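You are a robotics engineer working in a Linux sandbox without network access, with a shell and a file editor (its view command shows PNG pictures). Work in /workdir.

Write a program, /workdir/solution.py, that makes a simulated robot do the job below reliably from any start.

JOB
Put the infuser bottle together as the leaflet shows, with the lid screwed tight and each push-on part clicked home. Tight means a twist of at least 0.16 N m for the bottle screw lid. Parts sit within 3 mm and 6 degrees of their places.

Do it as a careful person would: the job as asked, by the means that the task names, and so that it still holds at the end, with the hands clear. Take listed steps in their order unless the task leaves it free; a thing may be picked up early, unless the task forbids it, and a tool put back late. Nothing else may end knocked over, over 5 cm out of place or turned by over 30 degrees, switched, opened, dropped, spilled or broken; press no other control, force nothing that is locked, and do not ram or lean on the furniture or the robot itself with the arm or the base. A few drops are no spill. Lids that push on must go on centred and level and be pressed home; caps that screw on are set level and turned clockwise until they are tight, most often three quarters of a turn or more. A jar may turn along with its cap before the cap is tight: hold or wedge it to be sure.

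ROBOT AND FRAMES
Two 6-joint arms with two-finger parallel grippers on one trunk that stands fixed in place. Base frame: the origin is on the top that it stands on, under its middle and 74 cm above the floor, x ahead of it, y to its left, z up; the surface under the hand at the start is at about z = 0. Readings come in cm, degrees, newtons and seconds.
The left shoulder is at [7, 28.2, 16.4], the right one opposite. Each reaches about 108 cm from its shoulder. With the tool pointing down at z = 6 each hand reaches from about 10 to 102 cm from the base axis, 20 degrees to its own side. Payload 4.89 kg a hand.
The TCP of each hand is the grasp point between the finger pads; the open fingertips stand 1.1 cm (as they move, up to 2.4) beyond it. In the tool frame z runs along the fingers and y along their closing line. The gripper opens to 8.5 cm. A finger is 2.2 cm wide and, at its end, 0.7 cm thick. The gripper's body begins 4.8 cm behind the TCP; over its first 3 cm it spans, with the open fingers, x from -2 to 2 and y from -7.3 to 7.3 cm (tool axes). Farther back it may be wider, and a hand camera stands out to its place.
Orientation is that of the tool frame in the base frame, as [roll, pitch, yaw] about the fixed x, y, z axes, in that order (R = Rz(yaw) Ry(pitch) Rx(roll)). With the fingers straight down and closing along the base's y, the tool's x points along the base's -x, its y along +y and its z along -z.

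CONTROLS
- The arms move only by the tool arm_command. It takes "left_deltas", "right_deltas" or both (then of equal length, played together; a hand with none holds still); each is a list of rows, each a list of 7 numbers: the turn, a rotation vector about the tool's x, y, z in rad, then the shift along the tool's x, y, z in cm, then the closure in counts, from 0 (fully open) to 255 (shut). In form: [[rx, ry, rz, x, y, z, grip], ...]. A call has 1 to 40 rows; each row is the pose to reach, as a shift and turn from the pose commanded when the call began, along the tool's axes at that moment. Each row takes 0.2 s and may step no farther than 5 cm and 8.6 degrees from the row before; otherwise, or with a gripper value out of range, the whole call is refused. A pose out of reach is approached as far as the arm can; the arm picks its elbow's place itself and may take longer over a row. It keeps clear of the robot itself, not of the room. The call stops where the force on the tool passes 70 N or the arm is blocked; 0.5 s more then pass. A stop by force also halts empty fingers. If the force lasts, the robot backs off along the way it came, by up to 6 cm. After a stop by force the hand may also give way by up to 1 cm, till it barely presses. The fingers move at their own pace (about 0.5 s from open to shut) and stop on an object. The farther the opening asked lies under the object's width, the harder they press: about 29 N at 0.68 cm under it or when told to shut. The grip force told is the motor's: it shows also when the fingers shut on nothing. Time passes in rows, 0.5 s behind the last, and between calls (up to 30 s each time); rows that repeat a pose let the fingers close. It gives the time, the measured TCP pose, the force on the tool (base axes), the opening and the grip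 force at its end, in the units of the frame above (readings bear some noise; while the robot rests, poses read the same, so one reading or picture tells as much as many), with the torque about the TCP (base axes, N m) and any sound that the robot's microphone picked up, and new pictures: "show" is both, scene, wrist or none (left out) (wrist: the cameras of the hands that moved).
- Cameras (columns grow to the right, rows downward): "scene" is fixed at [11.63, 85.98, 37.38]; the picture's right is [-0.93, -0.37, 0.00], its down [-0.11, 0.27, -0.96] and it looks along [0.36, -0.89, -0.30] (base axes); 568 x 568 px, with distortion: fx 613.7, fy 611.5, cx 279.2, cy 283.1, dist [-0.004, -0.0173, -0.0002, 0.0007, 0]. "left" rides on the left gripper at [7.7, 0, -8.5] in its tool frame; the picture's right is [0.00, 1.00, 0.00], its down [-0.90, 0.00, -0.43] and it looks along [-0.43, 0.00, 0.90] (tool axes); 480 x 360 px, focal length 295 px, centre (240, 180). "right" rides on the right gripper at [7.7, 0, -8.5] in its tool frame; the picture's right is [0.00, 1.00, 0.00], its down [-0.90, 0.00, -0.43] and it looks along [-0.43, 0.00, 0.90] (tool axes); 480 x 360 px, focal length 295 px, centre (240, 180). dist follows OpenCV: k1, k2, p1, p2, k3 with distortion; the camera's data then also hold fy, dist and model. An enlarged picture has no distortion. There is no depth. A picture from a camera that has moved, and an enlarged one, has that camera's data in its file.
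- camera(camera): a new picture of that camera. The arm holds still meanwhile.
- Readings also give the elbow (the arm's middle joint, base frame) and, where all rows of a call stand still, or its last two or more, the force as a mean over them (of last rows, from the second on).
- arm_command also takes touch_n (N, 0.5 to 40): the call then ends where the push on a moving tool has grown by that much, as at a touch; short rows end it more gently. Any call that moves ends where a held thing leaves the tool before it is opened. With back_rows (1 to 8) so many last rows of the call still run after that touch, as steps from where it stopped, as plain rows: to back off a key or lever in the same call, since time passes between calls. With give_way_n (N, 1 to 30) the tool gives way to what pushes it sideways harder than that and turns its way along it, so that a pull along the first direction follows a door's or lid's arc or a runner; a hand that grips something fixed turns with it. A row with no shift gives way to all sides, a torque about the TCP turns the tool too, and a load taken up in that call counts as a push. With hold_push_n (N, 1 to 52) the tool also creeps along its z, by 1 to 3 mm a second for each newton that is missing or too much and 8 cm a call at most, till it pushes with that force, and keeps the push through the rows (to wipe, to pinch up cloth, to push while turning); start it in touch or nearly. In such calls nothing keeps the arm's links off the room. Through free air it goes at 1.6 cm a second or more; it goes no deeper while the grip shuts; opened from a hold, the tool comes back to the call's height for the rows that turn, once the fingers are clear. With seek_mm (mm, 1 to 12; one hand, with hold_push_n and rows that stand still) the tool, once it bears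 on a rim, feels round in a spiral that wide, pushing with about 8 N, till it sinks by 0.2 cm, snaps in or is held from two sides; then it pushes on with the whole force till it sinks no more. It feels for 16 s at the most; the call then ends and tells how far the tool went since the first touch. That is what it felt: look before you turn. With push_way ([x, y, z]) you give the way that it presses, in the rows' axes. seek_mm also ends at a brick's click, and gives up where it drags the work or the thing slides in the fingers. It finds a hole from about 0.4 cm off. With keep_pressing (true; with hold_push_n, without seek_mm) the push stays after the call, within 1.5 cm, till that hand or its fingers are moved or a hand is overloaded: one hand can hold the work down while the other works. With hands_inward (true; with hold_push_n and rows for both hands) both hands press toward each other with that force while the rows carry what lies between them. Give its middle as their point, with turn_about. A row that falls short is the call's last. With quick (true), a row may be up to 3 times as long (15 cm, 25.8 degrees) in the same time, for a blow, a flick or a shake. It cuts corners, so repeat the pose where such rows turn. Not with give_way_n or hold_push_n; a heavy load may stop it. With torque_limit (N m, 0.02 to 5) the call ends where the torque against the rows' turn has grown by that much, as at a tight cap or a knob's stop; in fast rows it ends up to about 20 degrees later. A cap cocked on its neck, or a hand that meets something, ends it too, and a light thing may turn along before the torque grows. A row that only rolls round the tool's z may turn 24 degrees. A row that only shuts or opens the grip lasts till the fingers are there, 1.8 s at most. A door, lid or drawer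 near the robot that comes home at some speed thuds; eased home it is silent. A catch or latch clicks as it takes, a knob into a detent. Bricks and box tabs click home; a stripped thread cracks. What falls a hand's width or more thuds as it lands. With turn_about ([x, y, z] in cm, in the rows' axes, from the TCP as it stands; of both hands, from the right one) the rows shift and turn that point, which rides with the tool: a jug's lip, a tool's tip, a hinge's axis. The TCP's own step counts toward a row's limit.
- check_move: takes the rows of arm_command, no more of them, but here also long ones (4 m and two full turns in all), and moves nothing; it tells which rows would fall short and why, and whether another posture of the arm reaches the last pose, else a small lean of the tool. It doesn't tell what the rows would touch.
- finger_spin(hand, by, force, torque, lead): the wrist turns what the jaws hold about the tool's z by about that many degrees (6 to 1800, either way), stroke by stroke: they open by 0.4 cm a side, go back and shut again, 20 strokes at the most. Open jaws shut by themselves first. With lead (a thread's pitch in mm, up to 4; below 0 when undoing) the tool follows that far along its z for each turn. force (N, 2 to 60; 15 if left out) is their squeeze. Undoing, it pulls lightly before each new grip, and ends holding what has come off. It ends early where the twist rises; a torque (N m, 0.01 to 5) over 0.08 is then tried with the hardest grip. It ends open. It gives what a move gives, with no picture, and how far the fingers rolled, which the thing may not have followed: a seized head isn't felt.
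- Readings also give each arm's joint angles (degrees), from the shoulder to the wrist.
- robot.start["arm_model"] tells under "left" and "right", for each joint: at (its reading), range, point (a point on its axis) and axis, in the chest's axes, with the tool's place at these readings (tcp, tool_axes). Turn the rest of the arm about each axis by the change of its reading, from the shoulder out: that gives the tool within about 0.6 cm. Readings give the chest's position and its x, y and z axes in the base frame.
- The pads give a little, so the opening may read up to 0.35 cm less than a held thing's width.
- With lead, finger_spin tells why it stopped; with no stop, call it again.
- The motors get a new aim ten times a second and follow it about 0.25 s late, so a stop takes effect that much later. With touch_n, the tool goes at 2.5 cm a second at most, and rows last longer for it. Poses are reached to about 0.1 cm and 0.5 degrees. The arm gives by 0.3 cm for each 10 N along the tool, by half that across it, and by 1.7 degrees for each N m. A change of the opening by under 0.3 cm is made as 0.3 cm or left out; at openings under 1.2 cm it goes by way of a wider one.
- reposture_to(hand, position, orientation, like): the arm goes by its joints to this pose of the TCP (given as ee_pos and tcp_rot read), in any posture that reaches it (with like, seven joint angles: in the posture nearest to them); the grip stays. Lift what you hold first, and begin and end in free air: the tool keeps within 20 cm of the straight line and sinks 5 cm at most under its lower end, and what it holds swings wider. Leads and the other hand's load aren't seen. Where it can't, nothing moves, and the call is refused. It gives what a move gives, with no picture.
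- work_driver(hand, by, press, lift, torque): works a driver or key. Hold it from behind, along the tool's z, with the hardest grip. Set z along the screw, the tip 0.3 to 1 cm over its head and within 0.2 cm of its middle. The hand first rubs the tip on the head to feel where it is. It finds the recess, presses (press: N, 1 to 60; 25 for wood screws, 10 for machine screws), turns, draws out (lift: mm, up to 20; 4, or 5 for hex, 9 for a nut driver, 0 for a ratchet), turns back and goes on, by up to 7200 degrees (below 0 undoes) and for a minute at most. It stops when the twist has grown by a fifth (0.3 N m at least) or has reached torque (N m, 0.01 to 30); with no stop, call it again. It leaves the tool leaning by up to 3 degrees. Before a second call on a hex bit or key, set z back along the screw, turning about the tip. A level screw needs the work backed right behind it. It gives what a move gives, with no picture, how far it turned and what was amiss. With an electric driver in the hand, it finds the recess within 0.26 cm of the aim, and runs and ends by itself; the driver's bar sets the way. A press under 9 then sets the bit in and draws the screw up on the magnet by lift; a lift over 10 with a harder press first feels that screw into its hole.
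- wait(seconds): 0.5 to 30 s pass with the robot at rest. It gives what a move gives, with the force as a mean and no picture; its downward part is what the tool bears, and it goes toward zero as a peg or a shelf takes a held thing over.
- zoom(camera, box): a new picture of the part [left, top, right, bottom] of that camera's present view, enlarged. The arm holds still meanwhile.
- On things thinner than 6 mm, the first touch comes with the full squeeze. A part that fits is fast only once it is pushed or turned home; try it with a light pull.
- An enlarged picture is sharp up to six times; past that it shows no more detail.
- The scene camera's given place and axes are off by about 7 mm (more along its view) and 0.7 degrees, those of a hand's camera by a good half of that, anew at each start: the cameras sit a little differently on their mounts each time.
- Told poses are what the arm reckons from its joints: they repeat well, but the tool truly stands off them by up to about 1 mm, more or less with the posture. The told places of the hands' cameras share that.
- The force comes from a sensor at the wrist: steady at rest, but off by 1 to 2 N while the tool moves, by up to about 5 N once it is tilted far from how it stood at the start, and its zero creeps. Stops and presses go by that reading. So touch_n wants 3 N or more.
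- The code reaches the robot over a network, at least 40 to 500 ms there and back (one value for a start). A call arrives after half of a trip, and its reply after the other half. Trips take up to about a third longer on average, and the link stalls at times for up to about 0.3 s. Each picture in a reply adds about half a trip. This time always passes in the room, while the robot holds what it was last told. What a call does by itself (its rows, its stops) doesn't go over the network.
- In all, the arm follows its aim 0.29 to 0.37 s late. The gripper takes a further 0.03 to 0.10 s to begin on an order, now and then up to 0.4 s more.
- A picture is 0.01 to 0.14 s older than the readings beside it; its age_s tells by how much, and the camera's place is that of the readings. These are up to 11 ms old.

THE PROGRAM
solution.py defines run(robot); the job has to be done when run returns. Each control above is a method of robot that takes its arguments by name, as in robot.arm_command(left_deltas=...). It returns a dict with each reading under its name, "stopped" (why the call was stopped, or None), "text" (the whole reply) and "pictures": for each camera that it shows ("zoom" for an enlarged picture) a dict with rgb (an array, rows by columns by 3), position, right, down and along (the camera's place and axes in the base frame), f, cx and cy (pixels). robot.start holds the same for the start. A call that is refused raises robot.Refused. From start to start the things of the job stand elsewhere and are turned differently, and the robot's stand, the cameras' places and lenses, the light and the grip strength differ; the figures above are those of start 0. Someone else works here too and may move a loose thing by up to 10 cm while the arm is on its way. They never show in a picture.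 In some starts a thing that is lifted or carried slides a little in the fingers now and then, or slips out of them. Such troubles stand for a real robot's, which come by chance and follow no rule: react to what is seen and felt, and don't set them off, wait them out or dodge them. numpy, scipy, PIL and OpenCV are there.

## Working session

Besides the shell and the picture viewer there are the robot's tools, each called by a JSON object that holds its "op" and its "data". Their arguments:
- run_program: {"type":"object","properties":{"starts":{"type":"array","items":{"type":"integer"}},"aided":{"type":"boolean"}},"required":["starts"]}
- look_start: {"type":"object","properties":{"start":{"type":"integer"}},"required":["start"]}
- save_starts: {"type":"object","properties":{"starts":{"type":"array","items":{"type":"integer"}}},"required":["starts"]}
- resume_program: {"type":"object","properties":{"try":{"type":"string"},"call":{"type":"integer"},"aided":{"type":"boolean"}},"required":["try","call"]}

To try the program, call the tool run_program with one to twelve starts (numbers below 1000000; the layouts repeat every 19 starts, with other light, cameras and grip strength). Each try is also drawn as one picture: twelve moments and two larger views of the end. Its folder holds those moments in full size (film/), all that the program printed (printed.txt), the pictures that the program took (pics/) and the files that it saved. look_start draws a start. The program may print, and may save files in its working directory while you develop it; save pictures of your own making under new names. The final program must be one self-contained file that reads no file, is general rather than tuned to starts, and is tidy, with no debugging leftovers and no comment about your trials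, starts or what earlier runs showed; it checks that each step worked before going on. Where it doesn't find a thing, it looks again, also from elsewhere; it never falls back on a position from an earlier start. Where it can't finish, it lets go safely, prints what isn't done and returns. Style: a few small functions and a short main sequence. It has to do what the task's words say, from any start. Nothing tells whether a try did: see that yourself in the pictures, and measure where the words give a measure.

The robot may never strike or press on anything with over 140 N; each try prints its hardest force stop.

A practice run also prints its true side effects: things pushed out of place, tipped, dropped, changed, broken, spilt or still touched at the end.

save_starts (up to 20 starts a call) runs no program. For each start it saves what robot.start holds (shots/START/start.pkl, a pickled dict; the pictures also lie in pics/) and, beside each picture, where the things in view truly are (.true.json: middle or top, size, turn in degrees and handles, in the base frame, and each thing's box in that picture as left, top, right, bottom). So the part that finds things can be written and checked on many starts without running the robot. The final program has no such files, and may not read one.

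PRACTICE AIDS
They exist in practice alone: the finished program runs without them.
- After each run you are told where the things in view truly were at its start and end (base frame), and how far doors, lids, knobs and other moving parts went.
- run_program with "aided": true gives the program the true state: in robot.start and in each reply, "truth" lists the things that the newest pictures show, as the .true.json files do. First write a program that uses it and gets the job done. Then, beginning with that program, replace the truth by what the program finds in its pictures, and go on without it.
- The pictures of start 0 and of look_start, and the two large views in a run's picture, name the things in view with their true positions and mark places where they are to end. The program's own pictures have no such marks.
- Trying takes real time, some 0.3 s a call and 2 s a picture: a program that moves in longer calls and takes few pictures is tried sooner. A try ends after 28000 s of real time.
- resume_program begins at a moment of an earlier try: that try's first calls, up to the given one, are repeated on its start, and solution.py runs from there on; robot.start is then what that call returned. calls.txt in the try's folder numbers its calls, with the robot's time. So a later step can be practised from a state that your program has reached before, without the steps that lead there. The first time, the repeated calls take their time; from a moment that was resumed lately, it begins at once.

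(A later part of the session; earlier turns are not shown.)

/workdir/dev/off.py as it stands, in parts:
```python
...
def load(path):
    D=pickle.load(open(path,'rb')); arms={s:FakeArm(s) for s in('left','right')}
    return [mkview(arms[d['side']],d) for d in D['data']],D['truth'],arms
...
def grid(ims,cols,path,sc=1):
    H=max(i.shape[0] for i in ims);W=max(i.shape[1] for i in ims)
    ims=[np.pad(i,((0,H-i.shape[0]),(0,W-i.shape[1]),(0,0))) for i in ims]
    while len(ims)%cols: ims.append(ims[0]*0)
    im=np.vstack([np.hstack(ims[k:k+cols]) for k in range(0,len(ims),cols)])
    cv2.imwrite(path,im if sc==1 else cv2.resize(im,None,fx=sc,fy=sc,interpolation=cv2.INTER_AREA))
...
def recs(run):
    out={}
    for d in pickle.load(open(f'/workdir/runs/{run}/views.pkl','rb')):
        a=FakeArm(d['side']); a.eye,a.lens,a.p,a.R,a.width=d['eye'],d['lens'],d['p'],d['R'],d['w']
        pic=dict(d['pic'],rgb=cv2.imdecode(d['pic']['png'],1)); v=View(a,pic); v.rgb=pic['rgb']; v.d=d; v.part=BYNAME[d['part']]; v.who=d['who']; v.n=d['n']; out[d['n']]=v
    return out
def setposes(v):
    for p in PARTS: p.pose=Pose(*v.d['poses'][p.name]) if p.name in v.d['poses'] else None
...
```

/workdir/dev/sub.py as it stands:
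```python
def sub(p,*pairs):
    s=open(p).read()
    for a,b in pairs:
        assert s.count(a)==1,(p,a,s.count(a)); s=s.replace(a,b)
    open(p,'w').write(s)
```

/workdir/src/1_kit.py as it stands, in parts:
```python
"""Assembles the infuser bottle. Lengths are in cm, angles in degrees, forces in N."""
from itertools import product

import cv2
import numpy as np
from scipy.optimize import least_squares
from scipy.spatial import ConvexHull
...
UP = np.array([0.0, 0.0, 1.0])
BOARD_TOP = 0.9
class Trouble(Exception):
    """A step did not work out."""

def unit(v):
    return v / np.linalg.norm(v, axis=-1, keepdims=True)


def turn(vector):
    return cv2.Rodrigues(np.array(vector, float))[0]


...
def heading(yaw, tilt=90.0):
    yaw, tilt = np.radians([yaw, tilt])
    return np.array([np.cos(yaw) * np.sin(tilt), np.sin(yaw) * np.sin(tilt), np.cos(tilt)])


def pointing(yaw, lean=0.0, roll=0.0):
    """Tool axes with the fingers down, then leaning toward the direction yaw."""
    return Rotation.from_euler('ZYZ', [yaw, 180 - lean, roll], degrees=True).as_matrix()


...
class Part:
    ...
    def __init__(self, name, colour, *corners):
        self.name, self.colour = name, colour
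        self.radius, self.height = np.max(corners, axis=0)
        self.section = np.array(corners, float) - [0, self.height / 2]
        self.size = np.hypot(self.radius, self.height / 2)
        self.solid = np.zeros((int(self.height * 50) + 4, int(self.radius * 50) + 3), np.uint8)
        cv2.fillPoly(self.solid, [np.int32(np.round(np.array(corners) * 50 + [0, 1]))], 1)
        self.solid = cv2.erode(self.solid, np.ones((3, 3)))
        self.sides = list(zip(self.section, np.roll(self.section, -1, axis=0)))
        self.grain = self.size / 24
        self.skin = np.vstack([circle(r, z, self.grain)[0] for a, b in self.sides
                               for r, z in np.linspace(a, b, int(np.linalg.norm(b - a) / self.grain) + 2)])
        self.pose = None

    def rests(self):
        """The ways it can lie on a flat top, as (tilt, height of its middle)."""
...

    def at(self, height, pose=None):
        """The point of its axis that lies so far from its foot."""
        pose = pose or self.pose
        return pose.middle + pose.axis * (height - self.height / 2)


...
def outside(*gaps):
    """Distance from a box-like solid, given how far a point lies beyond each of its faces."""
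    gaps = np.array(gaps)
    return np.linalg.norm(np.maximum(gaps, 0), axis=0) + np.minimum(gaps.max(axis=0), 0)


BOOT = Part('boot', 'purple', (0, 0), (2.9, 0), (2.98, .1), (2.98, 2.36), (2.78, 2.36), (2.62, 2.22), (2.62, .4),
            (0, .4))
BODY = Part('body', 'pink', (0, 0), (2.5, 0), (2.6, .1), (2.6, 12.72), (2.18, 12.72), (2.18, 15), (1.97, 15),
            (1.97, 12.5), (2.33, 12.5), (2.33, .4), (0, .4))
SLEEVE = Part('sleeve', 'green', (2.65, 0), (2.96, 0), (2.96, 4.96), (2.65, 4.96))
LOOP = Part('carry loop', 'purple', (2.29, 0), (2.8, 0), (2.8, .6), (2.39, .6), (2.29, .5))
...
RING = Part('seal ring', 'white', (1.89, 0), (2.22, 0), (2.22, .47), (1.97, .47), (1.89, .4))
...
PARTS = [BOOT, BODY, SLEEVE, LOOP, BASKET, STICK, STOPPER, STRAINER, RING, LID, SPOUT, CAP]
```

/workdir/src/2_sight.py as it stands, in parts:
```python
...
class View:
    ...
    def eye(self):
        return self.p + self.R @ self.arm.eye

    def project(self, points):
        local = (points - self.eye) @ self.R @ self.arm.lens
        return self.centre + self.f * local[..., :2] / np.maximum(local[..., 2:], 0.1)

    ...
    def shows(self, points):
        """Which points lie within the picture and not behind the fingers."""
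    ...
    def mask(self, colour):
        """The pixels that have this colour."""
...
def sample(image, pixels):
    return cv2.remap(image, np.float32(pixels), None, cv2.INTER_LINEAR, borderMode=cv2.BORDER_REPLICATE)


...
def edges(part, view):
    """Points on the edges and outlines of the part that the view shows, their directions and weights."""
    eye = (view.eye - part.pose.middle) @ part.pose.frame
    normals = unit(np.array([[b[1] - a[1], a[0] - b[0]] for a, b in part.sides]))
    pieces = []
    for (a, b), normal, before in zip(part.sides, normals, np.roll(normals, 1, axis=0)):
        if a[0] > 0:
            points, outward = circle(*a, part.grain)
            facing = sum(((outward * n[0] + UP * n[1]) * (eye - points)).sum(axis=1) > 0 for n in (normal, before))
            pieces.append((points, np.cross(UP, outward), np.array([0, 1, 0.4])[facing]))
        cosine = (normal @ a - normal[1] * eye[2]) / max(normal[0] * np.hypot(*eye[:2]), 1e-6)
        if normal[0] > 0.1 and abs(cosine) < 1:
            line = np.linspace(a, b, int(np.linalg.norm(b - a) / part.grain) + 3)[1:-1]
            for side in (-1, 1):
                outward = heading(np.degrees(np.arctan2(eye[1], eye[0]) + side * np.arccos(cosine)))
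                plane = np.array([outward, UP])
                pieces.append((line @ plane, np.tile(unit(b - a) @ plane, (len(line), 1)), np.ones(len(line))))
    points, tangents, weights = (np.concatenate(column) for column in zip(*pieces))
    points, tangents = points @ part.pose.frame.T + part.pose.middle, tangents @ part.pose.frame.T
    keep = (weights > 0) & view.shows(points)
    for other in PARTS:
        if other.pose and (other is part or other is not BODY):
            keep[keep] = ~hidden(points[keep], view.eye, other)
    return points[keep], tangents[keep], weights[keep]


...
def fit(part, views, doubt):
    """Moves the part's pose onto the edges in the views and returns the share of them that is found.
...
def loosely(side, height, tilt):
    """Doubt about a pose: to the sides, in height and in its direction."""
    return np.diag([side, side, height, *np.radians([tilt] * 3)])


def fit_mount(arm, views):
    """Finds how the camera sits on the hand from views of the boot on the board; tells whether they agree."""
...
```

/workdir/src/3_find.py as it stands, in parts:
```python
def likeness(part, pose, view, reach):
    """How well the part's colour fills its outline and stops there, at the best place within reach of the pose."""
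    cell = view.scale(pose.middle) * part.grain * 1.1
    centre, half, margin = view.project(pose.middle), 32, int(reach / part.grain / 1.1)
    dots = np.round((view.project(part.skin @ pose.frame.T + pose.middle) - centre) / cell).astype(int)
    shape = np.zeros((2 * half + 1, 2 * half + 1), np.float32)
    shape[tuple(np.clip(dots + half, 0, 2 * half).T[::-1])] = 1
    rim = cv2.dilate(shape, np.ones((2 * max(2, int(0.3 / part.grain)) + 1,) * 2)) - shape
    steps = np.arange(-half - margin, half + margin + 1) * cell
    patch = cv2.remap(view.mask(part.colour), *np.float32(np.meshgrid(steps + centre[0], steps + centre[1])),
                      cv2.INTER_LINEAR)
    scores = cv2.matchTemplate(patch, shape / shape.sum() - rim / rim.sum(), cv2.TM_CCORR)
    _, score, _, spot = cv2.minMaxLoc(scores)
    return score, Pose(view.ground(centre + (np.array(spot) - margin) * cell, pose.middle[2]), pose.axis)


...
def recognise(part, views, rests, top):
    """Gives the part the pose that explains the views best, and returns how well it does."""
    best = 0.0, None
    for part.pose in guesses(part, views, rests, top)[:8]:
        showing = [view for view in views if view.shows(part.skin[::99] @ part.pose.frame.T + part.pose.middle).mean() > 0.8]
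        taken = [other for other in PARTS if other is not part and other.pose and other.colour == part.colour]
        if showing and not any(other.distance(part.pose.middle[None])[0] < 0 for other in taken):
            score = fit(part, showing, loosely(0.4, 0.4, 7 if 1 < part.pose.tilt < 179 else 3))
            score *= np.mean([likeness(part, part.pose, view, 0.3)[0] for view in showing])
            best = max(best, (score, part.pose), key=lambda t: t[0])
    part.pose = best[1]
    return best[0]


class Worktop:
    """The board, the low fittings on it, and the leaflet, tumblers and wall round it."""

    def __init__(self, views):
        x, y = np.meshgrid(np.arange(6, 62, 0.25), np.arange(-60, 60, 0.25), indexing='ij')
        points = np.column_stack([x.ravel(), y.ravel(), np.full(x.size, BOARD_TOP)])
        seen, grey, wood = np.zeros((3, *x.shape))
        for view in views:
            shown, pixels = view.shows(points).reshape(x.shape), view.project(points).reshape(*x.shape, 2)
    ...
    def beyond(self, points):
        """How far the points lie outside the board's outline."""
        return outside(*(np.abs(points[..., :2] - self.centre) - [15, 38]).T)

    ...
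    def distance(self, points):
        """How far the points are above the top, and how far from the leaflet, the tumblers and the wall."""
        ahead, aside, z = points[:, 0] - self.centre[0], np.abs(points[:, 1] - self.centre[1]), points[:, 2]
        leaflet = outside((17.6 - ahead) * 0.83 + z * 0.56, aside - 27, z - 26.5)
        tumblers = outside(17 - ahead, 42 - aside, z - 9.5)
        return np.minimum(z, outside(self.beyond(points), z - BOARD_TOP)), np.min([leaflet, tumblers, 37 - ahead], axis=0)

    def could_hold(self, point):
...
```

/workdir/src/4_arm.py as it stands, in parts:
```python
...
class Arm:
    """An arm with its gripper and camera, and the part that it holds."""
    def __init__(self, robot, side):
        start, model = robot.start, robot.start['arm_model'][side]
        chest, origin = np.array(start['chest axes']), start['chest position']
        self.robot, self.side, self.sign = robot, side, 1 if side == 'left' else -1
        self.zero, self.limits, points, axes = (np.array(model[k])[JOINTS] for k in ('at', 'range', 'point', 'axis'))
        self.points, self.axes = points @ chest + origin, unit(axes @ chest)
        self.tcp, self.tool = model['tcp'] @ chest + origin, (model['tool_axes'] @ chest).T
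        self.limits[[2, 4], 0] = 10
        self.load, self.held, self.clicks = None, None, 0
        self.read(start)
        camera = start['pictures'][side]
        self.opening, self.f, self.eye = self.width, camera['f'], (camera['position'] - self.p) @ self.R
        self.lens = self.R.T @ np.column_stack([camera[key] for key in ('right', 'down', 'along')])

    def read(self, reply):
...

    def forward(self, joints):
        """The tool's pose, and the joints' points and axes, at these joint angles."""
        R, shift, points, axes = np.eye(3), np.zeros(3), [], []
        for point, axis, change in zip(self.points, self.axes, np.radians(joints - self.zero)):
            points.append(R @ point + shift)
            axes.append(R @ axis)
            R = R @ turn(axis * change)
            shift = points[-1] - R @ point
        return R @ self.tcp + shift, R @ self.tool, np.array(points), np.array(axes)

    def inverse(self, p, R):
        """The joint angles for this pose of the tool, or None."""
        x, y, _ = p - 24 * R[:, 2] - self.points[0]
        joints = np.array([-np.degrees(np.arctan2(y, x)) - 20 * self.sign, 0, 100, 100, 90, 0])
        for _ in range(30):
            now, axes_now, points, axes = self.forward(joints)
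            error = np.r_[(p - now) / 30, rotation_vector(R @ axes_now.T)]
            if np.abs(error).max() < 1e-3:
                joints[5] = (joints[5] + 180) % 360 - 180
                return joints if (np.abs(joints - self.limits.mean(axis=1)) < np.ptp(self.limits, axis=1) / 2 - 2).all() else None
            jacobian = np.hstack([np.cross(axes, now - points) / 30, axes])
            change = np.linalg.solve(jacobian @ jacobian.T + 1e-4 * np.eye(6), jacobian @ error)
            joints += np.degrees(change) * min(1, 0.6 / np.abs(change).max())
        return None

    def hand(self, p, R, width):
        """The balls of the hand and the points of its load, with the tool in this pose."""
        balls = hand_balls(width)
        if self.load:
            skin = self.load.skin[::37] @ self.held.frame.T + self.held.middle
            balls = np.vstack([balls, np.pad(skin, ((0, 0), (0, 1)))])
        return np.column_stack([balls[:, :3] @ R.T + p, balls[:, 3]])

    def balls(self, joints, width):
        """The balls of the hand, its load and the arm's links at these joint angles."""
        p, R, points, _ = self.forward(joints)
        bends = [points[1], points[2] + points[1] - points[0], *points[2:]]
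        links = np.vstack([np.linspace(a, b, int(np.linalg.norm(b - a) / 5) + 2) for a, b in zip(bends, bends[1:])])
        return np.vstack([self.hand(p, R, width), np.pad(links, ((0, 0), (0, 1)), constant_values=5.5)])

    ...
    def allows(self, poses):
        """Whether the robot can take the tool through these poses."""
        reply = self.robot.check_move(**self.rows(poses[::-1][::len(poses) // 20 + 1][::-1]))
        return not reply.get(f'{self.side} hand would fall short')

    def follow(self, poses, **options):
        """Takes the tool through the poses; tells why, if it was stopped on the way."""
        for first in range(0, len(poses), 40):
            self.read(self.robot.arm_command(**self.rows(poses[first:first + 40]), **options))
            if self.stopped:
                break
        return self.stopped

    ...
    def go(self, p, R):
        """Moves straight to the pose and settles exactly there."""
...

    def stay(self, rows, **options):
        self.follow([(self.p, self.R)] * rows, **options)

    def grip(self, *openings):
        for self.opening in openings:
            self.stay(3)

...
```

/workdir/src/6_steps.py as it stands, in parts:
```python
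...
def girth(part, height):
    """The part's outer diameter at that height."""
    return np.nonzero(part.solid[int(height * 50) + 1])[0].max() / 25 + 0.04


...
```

View /workdir/runs/029_start8/film.png

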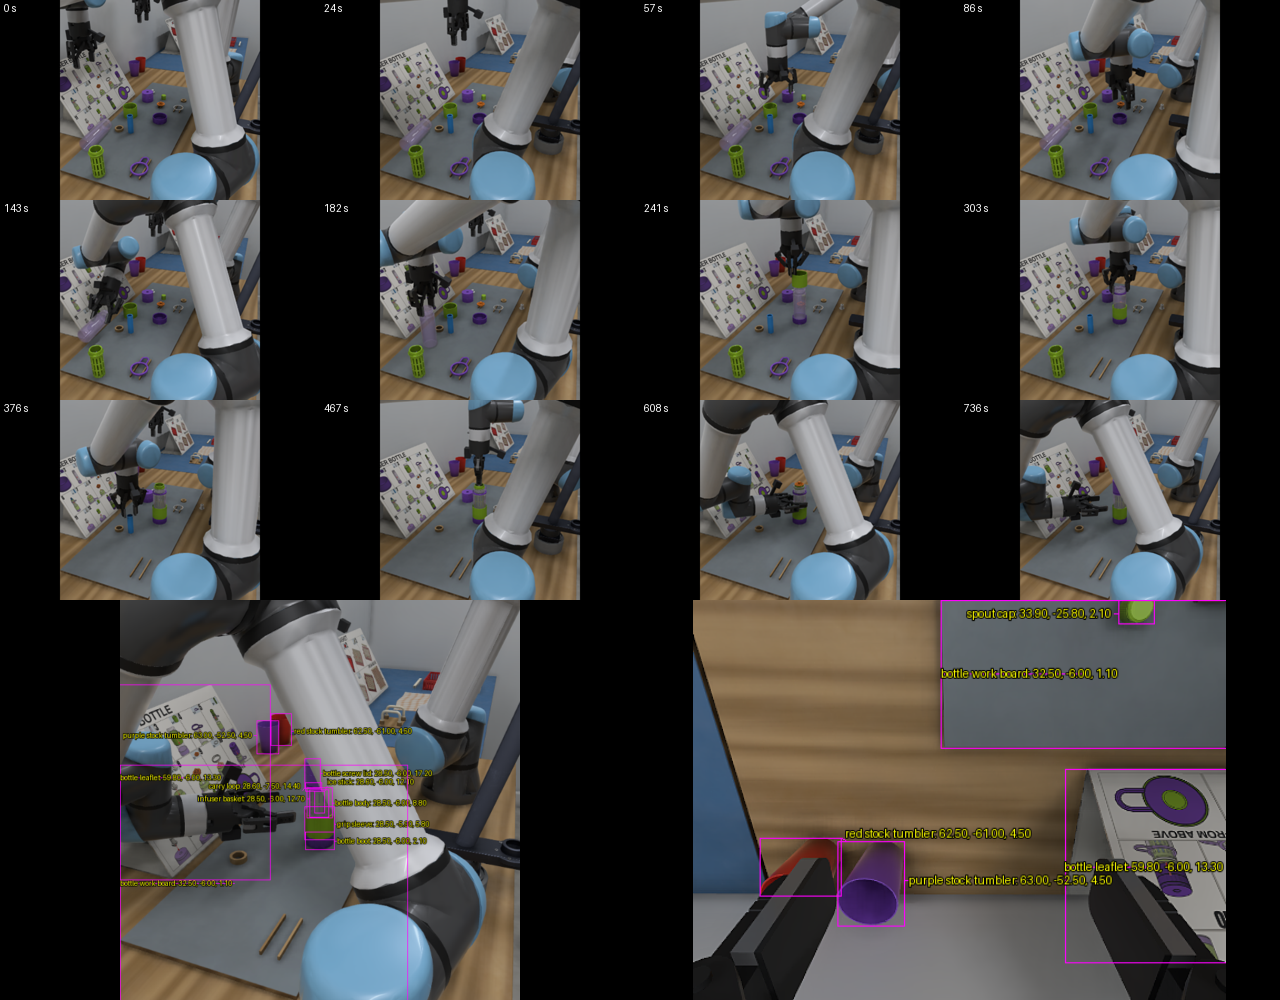

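```bash
cd /workdir && grep -n "fit locate\|fit check\|fit is_s" runs/027_start16/log.txt | cut -c1-170; cat > tmp/a.py <<'E'
exec(open('dev/off.py').read())
V=recs('027_start16')
print([(n,v.who,v.part.name) for n,v in V.items() if v.who!='fit_mount'])
ns=[n for n,v in V.items() if v.who!='fit_mount'][-7:]
ims=[]
for n in ns[:6]:
    v=V[n]; setposes(v); ims.append(v.rgb[::-1,::-1,::-1].copy())
print(ims[0].shape)
grid(ims,3,'tmp/a.png',0.7)
E
python tmp/a.py
```

```text
24:[91 139s]   fit locate_bottle boot [22, 23] score 0.52 moved [-0.02 -0.01  0.02] [ 33.42 -10.98   2.1 ] tilt 0.0 err [-0.08  0.02 -0.  ] true tilt 0
25:[91 139s]   fit locate_bottle boot [22, 23] score 0.52 moved [-0.    0.    0.01] [ 33.42 -10.98   2.11] tilt 0.0 err [-0.08  0.02  0.01] true tilt 0
26:[92 139s]   fit check_load body [24] score 0.41 moved [ 0.06 -0.01 -0.03] [ 33.48 -10.99  12.91] tilt 0.2 err [-0.02  0.01  0.01] true tilt 0
31:[106 161s]   fit is_seated body [25, 26] score 0.40 moved [ 0.06 -0.06  0.03] [ 33.47 -11.04   8.83] tilt 0.1 err [-0.03 -0.04  0.03] true tilt 0
42:[131 187s]   fit locate_bottle body [29, 30] score 0.41 moved [ 0.03 -0.    0.  ] [ 33.5  -11.04   8.8 ] tilt 0.0 err [ 0.   -0.04  0.  ] true tilt 0
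43:[131 187s]   fit locate_bottle body [29, 30] score 0.42 moved [-0.    0.    0.01] [ 33.5  -11.04   8.81] tilt 0.0 err [-0.   -0.04  0.01] true tilt 0
44:[132 187s]   fit check_load sleeve [31] score 0.53 moved [ 0.03 -0.03 -0.01] [ 33.56 -11.    21.03] tilt 0.4 err [-0.04  0.   -0.07] true tilt 0
47:[145 207s]   fit is_seated sleeve [32, 33] score 0.34 moved [-0.04 -0.01 -0.  ] [ 33.46 -11.05   5.78] tilt 0.0 err [-0.04  0.05 -0.02] true tilt 0
58:[172 241s]   fit locate_bottle body [36, 37] score 0.28 moved [ 0.09 -0.47 -0.  ] [ 33.59 -11.51   8.8 ] tilt 0.0 err [ 0.09 -0.41 -0.  ] true tilt 0
59:[172 241s]   fit locate_bottle body [36, 37] score 0.28 moved [-0.  0. -0.] [ 33.59 -11.51   8.79] tilt 0.0 err [ 0.09 -0.41 -0.01] true tilt 0
60:[173 241s]   fit check_load carry loop [38] score 0.31 moved [0.08 0.03 0.03] [ 33.58 -10.98  18.82] tilt 0.6 err [-0.05  0.02  0.02] true tilt 2
[(20, 'approach', 'body'), (21, 'approach', 'body'), (22, 'locate_bottle', 'boot'), (23, 'locate_bottle', 'boot'), (24, 'check_load', 'body'), (25, 'is_seated', 'body'), (26, 'is_seated', 'body'), (27, 'approach', 'sleeve'), (28, 'approach', 'sleeve'), (29, 'locate_bottle', 'body'), (30, 'locate_bottle', 'body'), (31, 'check_load', 'sleeve'), (32, 'is_seated', 'sleeve'), (33, 'is_seated', 'sleeve'), (34, 'approach', 'carry loop'), (35, 'approach', 'carry loop'), (36, 'locate_bottle', 'body'), (37, 'locate_bottle', 'body'), (38, 'check_load', 'carry loop')]
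(360, 480, 3)
```

View /workdir/tmp/a.png

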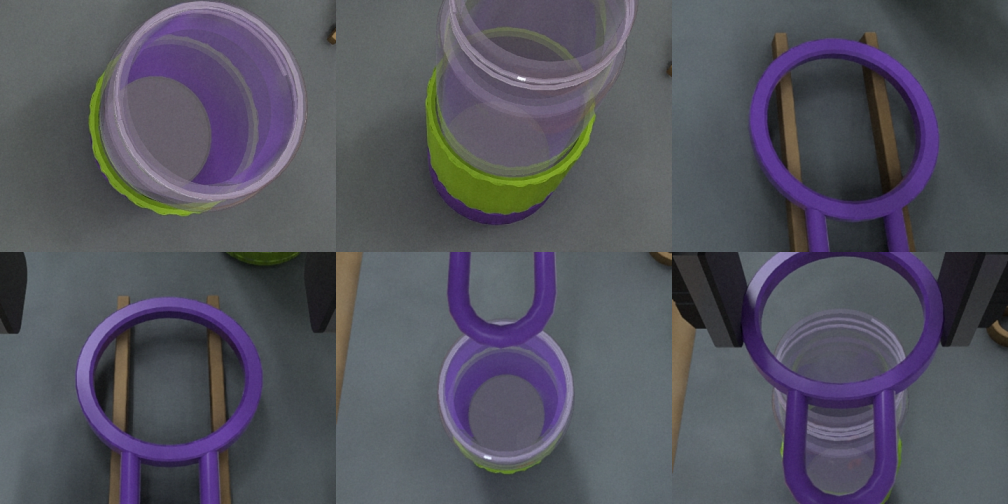

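```bash
cd /workdir && cat > tmp/a.py <<'E'
exec(open('dev/off.py').read())
for run in ['027_start16','027_start8','027_start10','027_start3']:
    V=recs(run)
    L=[v for v in V.values() if v.who=='locate_bottle' and v.part is BODY]
    for a,b in zip(L[::2],L[1::2]):
        t=np.array(b.d['truth']['body']['centre'])
        for name,vs,s in (('first',[a],.3),('both.3',[a,b],.3),('both.12',[a,b],.12),('second',[b],.12)):
            setposes(b); sc=fit(BODY,vs,loosely(s,.05,0)); print(run,a.n,name,'%.2f'%sc,BODY.pose.middle-t,end=' | ')
        for P in (SLEEVE,BOOT):
            setposes(b)
            if abs(P.pose.middle[2]-5)<3.5: sc=fit(P,[a,b],loosely(.3,.05,0)); print(P.name,'%.2f'%sc,(P.pose.middle-t)[:2],end=' ')
        print()
V=recs('027_start8')
v=[v for v in V.values() if v.who=='check_load' and v.part is LOOP][0]; setposes(v); fit(LOOP,[v],loosely(.1,.1,1))
x,y=np.meshgrid(np.arange(-4,4,.02),np.arange(-7,4,.02)); P=np.stack([x,y,0*x+.1],-1)+LOOP.pose.middle
im=sample(v.rgb[...,::-1].copy(),v.project(P)); im[::50]=255; im[:,::50]=255
v=[v for v in V.values() if v.who=='is_seated' and v.part is LOOP][1]; setposes(v); fit(LOOP,[v],loosely(.1,.1,1))
P=np.stack([x,y,0*x+.1],-1)+LOOP.pose.middle
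im2=sample(v.rgb[...,::-1].copy(),v.project(P)); im2[::50]=255; im2[:,::50]=255
cv2.imwrite('tmp/a.png',np.hstack([im,im2]))
print([(v.n,v.d['truth']['carry loop']['yaw']) for v in V.values() if 'carry loop' in v.d['truth']][-40::3])
E
python tmp/a.py | sed 's/027_start[0-9]* //2g'
```

```text
027_start16 29 first 0.37 [-0.   -0.06 -0.01] | 29 both.3 0.41 [ 0.   -0.04  0.  ] | 29 both.12 0.42 [-0.   -0.04  0.01] | 29 second 0.50 [-0.   -0.03  0.01] | boot 0.33 [-0.01 -0.02] 
027_start16 36 first 0.35 [ 0.08 -0.03  0.01] | 36 both.3 0.28 [ 0.09 -0.41 -0.  ] | 36 both.12 0.26 [0.07 0.02 0.02] | 36 second 0.25 [0.03 0.04 0.  ] | sleeve 0.03 [ 0.03 -0.05] boot 0.11 [-0.14  0.24] 
027_start8 31 first 0.35 [-0.09 -0.01 -0.  ] | 31 both.3 0.35 [-0.03  0.    0.  ] | 31 both.12 0.35 [-0.03  0.01  0.  ] | 31 second 0.46 [-0.03  0.02  0.01] | boot 0.30 [-0.04  0.01] 
027_start8 38 first 0.41 [-0.03  0.07  0.  ] | 38 both.3 0.37 [0.02 0.02 0.01] | 38 both.12 0.33 [-0.02  0.07  0.01] | 38 second 0.43 [0.02 0.02 0.01] | sleeve 0.21 [-0.    0.13] boot 0.07 [-0.17  0.03] 
027_start10 29 first 0.36 [-0.   -0.03 -0.  ] | 29 both.3 0.44 [-0.   -0.04  0.  ] | 29 both.12 0.45 [-0.   -0.04  0.  ] | 29 second 0.54 [-0.   -0.05  0.  ] | boot 0.36 [-0.02 -0.02] 
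027_start10 36 first 0.44 [ 0.    0.01 -0.  ] | 36 both.3 0.37 [-0.02  0.04  0.  ] | 36 both.12 0.37 [-0.02  0.04  0.  ] | 36 second 0.40 [-0.05  0.05  0.01] | sleeve 0.22 [-0.08  0.  ] boot 0.09 [-0.16 -0.1 ] 
027_start3 31 first 0.39 [-0.01 -0.02 -0.  ] | 31 both.3 0.41 [ 0.   -0.02 -0.  ] | 31 both.12 0.41 [ 0.   -0.02 -0.  ] | 31 second 0.48 [ 0.01 -0.01 -0.  ] | boot 0.30 [ 0.03 -0.05] 
027_start3 38 first 0.43 [-0.05  0.03  0.01] | 38 both.3 0.39 [-0.04  0.02  0.03] | 38 both.12 0.39 [-0.04  0.02  0.02] | 38 second 0.40 [-0.02  0.    0.  ] | sleeve 0.21 [0.04 0.01] boot 0.05 [0.09 0.74] 
[(40, -88.0), (43, -87.0), (46, -87.0), (49, -87.0), (52, -87.0), (55, -87.0), (58, -87.0), (61, -87.0), (64, -88.0), (67, -88.0), (70, -88.0), (73, -88.0), (76, -87.0), (79, -87.0)]
```

View /workdir/tmp/a.png

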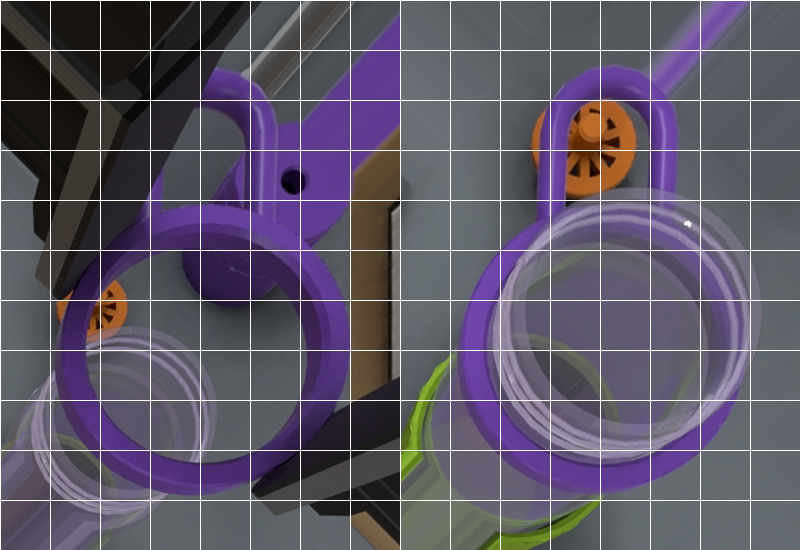

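```bash
cd /workdir && cp -r src tmp/src_027 && python - <<'E'
import sys; sys.path.insert(0,'dev')
from sub import sub
sub('src/1_kit.py',
("from itertools import product\n","from itertools import islice, product\n"),
('''def pointing(yaw, lean=0.0, roll=0.0):
    """Tool axes with the fingers down, then leaning toward the direction yaw."""
    return Rotation.from_euler('ZYZ', [yaw, 180 - lean, roll], degrees=True).as_matrix()
''','''def azimuth(v):
    return np.degrees(np.arctan2(v[1], v[0]))


def wrapped(degrees):
    return (degrees + 180) % 360 - 180


def pointing(yaw, lean=0.0):
    """Tool axes with the fingers down, then leaning toward the direction yaw. At no lean the camera is behind."""
    return Rotation.from_euler('ZY', [yaw, 180 - lean], degrees=True).as_matrix()
'''),
('''        self.pose = None

    def rests''','''        self.pose, self.yaw = None, 0.0

    def rests'''),
('''    def at(self, height, pose=None):''','''    def girth(self, height):
        return np.nonzero(self.solid[int(height * 50) + 1])[0].max() / 25 + 0.04

    def surface(self, pose):
        return self.skin @ pose.frame.T + pose.middle

    def at(self, height, pose=None):'''))
sub('src/2_sight.py',
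("outward = heading(np.degrees(np.arctan2(eye[1], eye[0]) + side * np.arccos(cosine)))","outward = heading(azimuth(eye) + side * np.degrees(np.arccos(cosine)))"))
sub('src/3_find.py',
("view.project(part.skin @ pose.frame.T + pose.middle)","view.project(part.surface(pose))"),
("view.shows(part.skin[::99] @ part.pose.frame.T + part.pose.middle).mean()","view.shows(part.surface(part.pose)[::99]).mean()"),
('''class Worktop:''','''def handle_direction(views):
    """The direction in which the carry loop's handle stands out."""
    bend = np.radians(np.arange(-90, 91, 15))
    centres = np.array([(x, 0, 0.1) for x in (3.1, 3.4, 3.7, 4) * 2 + (4.35,) * len(bend)])
    outward = np.array([(0, 1, 0)] * 4 + [(0, -1, 0)] * 4 + [(np.cos(a), np.sin(a), 0) for a in bend])
    shape = np.vstack([centres + outward * radius for radius in (0.95, 1.25, 0.65, 1.55)])
    signs = np.repeat([1, 1, -1, -1], len(centres))
    yaws = np.arange(-180, 180, 0.5)
    points = np.vstack([shape @ (LOOP.pose.frame @ turn(UP * a)).T for a in np.radians(yaws)]) + LOOP.pose.middle
    votes = np.zeros(len(yaws))
    for view in views:
        purple = sample(view.mask('purple'), view.project(points).reshape(len(yaws), -1, 2))
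        votes += (purple - 0.5) * view.shows(points).reshape(purple.shape) @ signs
    return yaws[np.argmax(gaussian_filter1d(votes, 3, mode='wrap'))]


class Worktop:'''),
('''        return np.minimum(z, outside(self.beyond(points), z - BOARD_TOP)), np.min([leaflet, tumblers, 37 - ahead], axis=0)
''','''        below = np.minimum(z, outside(self.beyond(points), z - BOARD_TOP))
        return below, np.min([leaflet, tumblers, 37 - ahead], axis=0)
'''))
sub('src/1_kit.py',("from scipy.optimize","from scipy.ndimage import gaussian_filter1d\nfrom scipy.optimize"))
sub('src/4_arm.py',
("        self.limits[[2, 4], 0] = 10\n","        self.limits[[2, 4], 0], self.limits[2, 1] = 10, 160\n"),
("""        self.load, self.held, self.clicks = None, None, 0
""","""        self.load, self.held, self.steadying, self.clicks = None, None, False, 0
        self.home = np.array([44, 42 * self.sign, 30])
        self.parked = self.balls(self.inverse(self.home, pointing(0)), 8.5)
"""),
("""        x, y, _ = p - 24 * R[:, 2] - self.points[0]
        joints = np.array([-np.degrees(np.arctan2(y, x)) - 20 * self.sign, 0, 100, 100, 90, 0])
""","""        wrist = (p - 24 * R[:, 2] - self.points[0])[:2]
        swivel = -azimuth(wrist) - self.sign * np.degrees(np.arcsin(min(13.3 / np.linalg.norm(wrist), 1)))
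        joints = np.array([swivel, 0, 100, 100, 90, 0])
"""),
("""                joints[5] = (joints[5] + 180) % 360 - 180
                return joints if (np.abs(joints - self.limits.mean(axis=1)) < np.ptp(self.limits, axis=1) / 2 - 2).all() else None
""","""                joints[5] = wrapped(joints[5])
                within = (joints > self.limits[:, 0] + 2) & (joints < self.limits[:, 1] - 2)
                return joints if within.all() and abs(joints[0] - swivel) < 25 else None
"""),
("""            skin = self.load.skin[::37] @ self.held.frame.T + self.held.middle
            balls = np.vstack([balls, np.pad(skin, ((0, 0), (0, 1)))])
""","""            balls = np.vstack([balls, np.pad(self.load.surface(self.held)[::37], ((0, 0), (0, 1)))])
"""),
("bends = [points[1], points[2] + points[1] - points[0], *points[2:]]","bends = [points[0] - 8 * UP, *points[:2], points[2] + points[1] - points[0], *points[2:]]"),
("""            if self.stopped:
                break
""","""            if self.load not in (None, RING) and self.width < self.opening + 0.12:
                self.lose_load()
            if self.stopped:
                break
"""),
('''    def forward(self, joints):''','''    def lose_load(self):
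        part, self.load = self.load, None
        part.pose = None
        raise Trouble(f'the {part.name} slipped out of the fingers')

    def forward(self, joints):'''),
('''    def stay(self''','''    def lift(self, distance):
        self.go(self.p + UP * distance, self.R)

    def stay(self'''))
E
python - <<'E'
import pickle,numpy as np
s=pickle.load(open('/workdir/shots/0/start.pkl','rb'))
for side in('left','right'):
    m=s['arm_model'][side]; print(np.round(np.array(m['point'])+[0,0,16.4],1).tolist(), m['range'], m['axis'][0], m['at'])
E
```

```text
[[6.0, 42.0, 16.4], [7.0, 28.2, 16.4], [7.0, 28.2, 16.4], [9.7, 41.6, 58.7], [48.6, 44.5, 54.4], [49.5, 31.8, 54.4], [59.5, 32.6, 44.4]] [[-170.0, 170.0], [-95.0, 112.0], [0.0, 0.0], [2.0, 164.0], [-66.0, 273.0], [-170.0, 170.0], [-175.0, 175.0]] [0.0, 0.0, -1.0] [-4.28, 4.99, 0.0, 91.4, 96.39, 89.98, -4.26]
[[6.0, -42.0, 16.4], [3.4, -28.4, 16.4], [3.4, -28.4, 16.4], [6.6, -41.2, 58.9], [45.1, -33.9, 57.0], [42.7, -21.4, 57.0], [52.6, -19.6, 47.0]] [[-170.0, 170.0], [-95.0, 112.0], [0.0, 0.0], [2.0, 164.0], [-66.0, 273.0], [-170.0, 170.0], [-175.0, 175.0]] [0.0, 0.0, 1.0] [10.67, 1.03, 0.0, 91.81, 92.87, 89.98, 10.72]
```

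```bash
cd /workdir && python - <<'E'
import sys; sys.path.insert(0,'dev')
from sub import sub
sub('src/4_arm.py',
("swivel = -azimuth(wrist) - self.sign * np.degrees(","swivel = -self.sign * azimuth(wrist) - np.degrees("))
E
cat > src/5_bench.py <<'E'


class Bench:
    """Both arms, what stands round them, and the parts that are on the bottle so far."""

    def __init__(self, robot):
        self.arms, self.top, self.bottle = [Arm(robot, 'left'), Arm(robot, 'right')], None, [BOOT]
        self.random = np.random.default_rng(0)

    def other(self, arm):
        return self.arms[arm is self.arms[0]]

    def clearance(self, arm, joints, width, touch=(), alone=False):
        """The room that the arm has at these joint angles; alone, with the other arm parked.

        The fingers may touch the given parts, and their tips and the load may come close to the top.
        """
        if joints is None:
            return -np.inf
        balls, other = arm.balls(joints, width), self.other(arm)
        points, radii = balls[:, :3], balls[:, 3]
        others = other.parked if alone else other.balls(other.joints, other.width)
        gaps = [(cdist(points, others[:, :3]) - others[:, 3]).min(axis=1)]
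        gaps += [part.distance(points) + 99 * (part in touch) * (radii < 1.6)
                 for part in PARTS if part.pose and part is not arm.load]
        if self.top:
            below, around = self.top.distance(points)
            gaps += [around, radii + (below - radii) * np.where(radii < 1, 10, 1)]
        return (np.min(gaps, axis=0) - radii).min()

    def route(self, arm, p, R):
        """Poses that lead to this one well clear of everything, or None."""
        last, width = arm.inverse(p, R), max(arm.width, arm.opening)
        if last is None:
            return None
        needed = min(1.7, *(self.clearance(arm, joints, width) for joints in (arm.joints, last))) - 0.2
        heights = (0, 12, 17, 22, 27, 33)[int(np.linalg.norm(p - arm.p) > 12):]
        for retreat, height in product((0, 7), heights):
            ends = [(q - S[:, 2] * retreat, S) for q, S in ((arm.p, arm.R), (p, R))]
            raised = [(q + UP * max(0, height - (arm.hand(q, S, width) @ [0, 0, 1, -1]).min()), S) for q, S in ends]
            path = arm.through([arm.joints, *(arm.inverse(*pose) for pose in (ends[0], *raised, ends[1])), last])
            if path and all(self.clearance(arm, joints, width) > needed for joints in path):
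                poses = [arm.forward(joints)[:2] for joints in path[:-1]] + [(p, R)]
                return poses if arm.allows(poses) else None
        return None

    def travel(self, arm, p, R):
        """Takes the tool to the pose if there is a clear way; tells whether there was."""
        for _ in range(3):
            poses = self.route(arm, p, R)
            if poses is None:
                return False
            if not arm.follow(poses + [(p, R)]):
                return True
        raise Trouble(f'the {arm.side} arm was held up: {arm.stopped}')

    def park(self, arm):
        places = arm.home + np.array([[0, 0, 0], [-4, -6 * arm.sign, 4], [2, 6 * arm.sign, 8]])
        if np.linalg.norm(arm.p - arm.home) > 2 and not any(self.travel(arm, p, pointing(0)) for p in places):
            raise Trouble(f'the {arm.side} arm has no clear way back')

    def view_from(self, arm, p, R, point, size):
        """A view of the point with the tool in this pose; None if it can't go there."""
        if self.clearance(arm, arm.inverse(p, R), arm.opening) > 1.5 and self.travel(arm, p, R):
            return arm.view(point, size)
        return None

    def look(self, arm, point, R, direction, distance, size=0.0):
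        """A view of the point from so far, along a direction in the tool's frame; None if the hand can't go there."""
        p = point - R @ (unit(np.array(direction, float)) * distance + arm.eye)
        return self.view_from(arm, p, R, point, size)

    def look_round(self, arm, part, p, R, count):
        """So many views of the part from beside this pose of the tool, and one from the pose, where the tool stays."""
        tall = part.pose.tilt < 25 and part.height > 4 * part.radius
        subject = (part.at(part.height - 1), part.radius + 1.8) if tall else (part.pose.middle, part.size + 1)
        shifts = ([-6, 0, -2], [-2, 6, -2], [-2, -6, -2], [3, 0, -5])
        views = first(count, (self.view_from(arm, p + R @ shift, R, *subject) for shift in shifts))
        if not self.travel(arm, p, R):
            raise Trouble(f'the {arm.side} arm has no clear way to the {part.name}')
        return views + [arm.view(*subject)]

    def survey(self, stations):
        """Wide views from both hands, at stations (x, y toward the hand's side, lean)."""
        views = []
        for arm in self.arms:
            self.park(self.other(arm))
            arm.grip(8.5)
            views += [arm.view() for x, y, lean in stations
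                      if self.travel(arm, np.array([x, y * arm.sign, 33]), pointing(0, lean))]
        self.park(arm)
        return views

    def calibrate(self, arm):
        self.park(self.other(arm))
        views = [self.look(arm, BOOT.pose.middle, pointing(yaw * arm.sign), [-back, side, 1], distance, 4.5)
                 for yaw, back, side, distance in ((-100, .2, .35, 22), (-100, .6, -.35, 36), (0, .2, 0, 38),
                                                   (0, .6, 0, 24), (50, .2, -.35, 22), (50, .6, .25, 25))]
        return [fit_mount(arm, [view for view in views if view]) for _ in range(3)][-1]
E
python - <<'E'
import sys; sys.path.insert(0,'dev')
from sub import sub
sub('/workdir/src/4_arm.py',
('''    def hand(self, p, R, width):''','''    def through(self, stops):
        """Joint angles a row apart that lead through the stops; none if a stop is out of reach."""
        path = []
        if all(joints is not None for joints in stops):
            for a, b in zip(stops, stops[1:]):
                places = [self.forward(joints)[0] for joints in np.linspace(a, b, 9)]
                turned = np.linalg.norm((b - a) @ self.forward((a + b) / 2)[3])
                rows = max(2 * np.linalg.norm(np.diff(places, axis=0), axis=1).max(), turned / 6, *np.abs(b - a) / 6)
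                path += list(np.linspace(a, b, int(rows + 0.9) + 1)[1:])
        return path + stops[-1:] * (not path and all(joints is not None for joints in stops))

    def hand(self, p, R, width):'''))
sub('/workdir/src/4_arm.py',
('''        path = []
        if all(joints is not None for joints in stops):
            for a, b in zip(stops, stops[1:]):
                places = [self.forward(joints)[0] for joints in np.linspace(a, b, 9)]
                turned = np.linalg.norm((b - a) @ self.forward((a + b) / 2)[3])
                rows = max(2 * np.linalg.norm(np.diff(places, axis=0), axis=1).max(), turned / 6, *np.abs(b - a) / 6)
                path += list(np.linspace(a, b, int(rows + 0.9) + 1)[1:])
        return path + stops[-1:] * (not path and all(joints is not None for joints in stops))
''','''        if any(joints is None for joints in stops):
            return []
        path = []
        for a, b in zip(stops, stops[1:]):
            places = [self.forward(joints)[0] for joints in np.linspace(a, b, 9)]
            turned = np.linalg.norm((b - a) @ self.forward((a + b) / 2)[3])
            rows = max(2 * np.linalg.norm(np.diff(places, axis=0), axis=1).max(), turned / 6, *np.abs(b - a) / 6)
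            path += list(np.linspace(a, b, int(rows + 0.9) + 1)[1:])
        return path or stops[-1:]
'''))
sub('/workdir/src/1_kit.py',
('''def unit(v):''','''def first(count, results):
    """The first so many results that are not empty."""
    return list(islice(filter(None, results), count))


def unit(v):'''))
E
python - <<'E'
exec(open('/workdir/src/1_kit.py').read())
for p in PARTS: print(p.name,[(round(t),round(h,2)) for t,h in p.rests()], round(p.size,2), len(p.skin))
E
```

```text
boot [(0, np.float64(1.18)), (90, np.float64(2.98)), (180, np.float64(1.18))] 3.21 8359
body [(0, np.float64(7.5)), (90, np.float64(2.6)), (180, np.float64(7.5))] 7.94 5253
sleeve [(0, np.float64(2.48)), (90, np.float64(2.96)), (180, np.float64(2.48))] 3.86 7700
carry loop [(0, np.float64(0.3)), (90, np.float64(2.8)), (180, np.float64(0.3))] 2.82 3682
basket [(0, np.float64(4.85)), (87, np.float64(2.02)), (180, np.float64(4.85))] 5.33 5423
ice stick [(0, np.float64(3.84)), (90, np.float64(1.1)), (180, np.float64(3.84))] 3.99 2712
stopper [(0, np.float64(1.0)), (115, np.float64(0.91)), (180, np.float64(1.0))] 1.48 5097
strainer [(0, np.float64(0.86)), (54, np.float64(1.68)), (147, np.float64(0.93)), (180, np.float64(0.86))] 2.04 6086
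seal ring [(0, np.float64(0.24)), (90, np.float64(2.22)), (180, np.float64(0.24))] 2.23 3475
lid [(0, np.float64(2.35)), (90, np.float64(2.76)), (180, np.float64(2.35))] 3.62 9092
spout [(0, np.float64(1.34)), (104, np.float64(1.0)), (180, np.float64(1.34))] 1.77 5390
cap [(0, np.float64(1.14)), (90, np.float64(1.15)), (180, np.float64(1.14))] 1.62 7814
```

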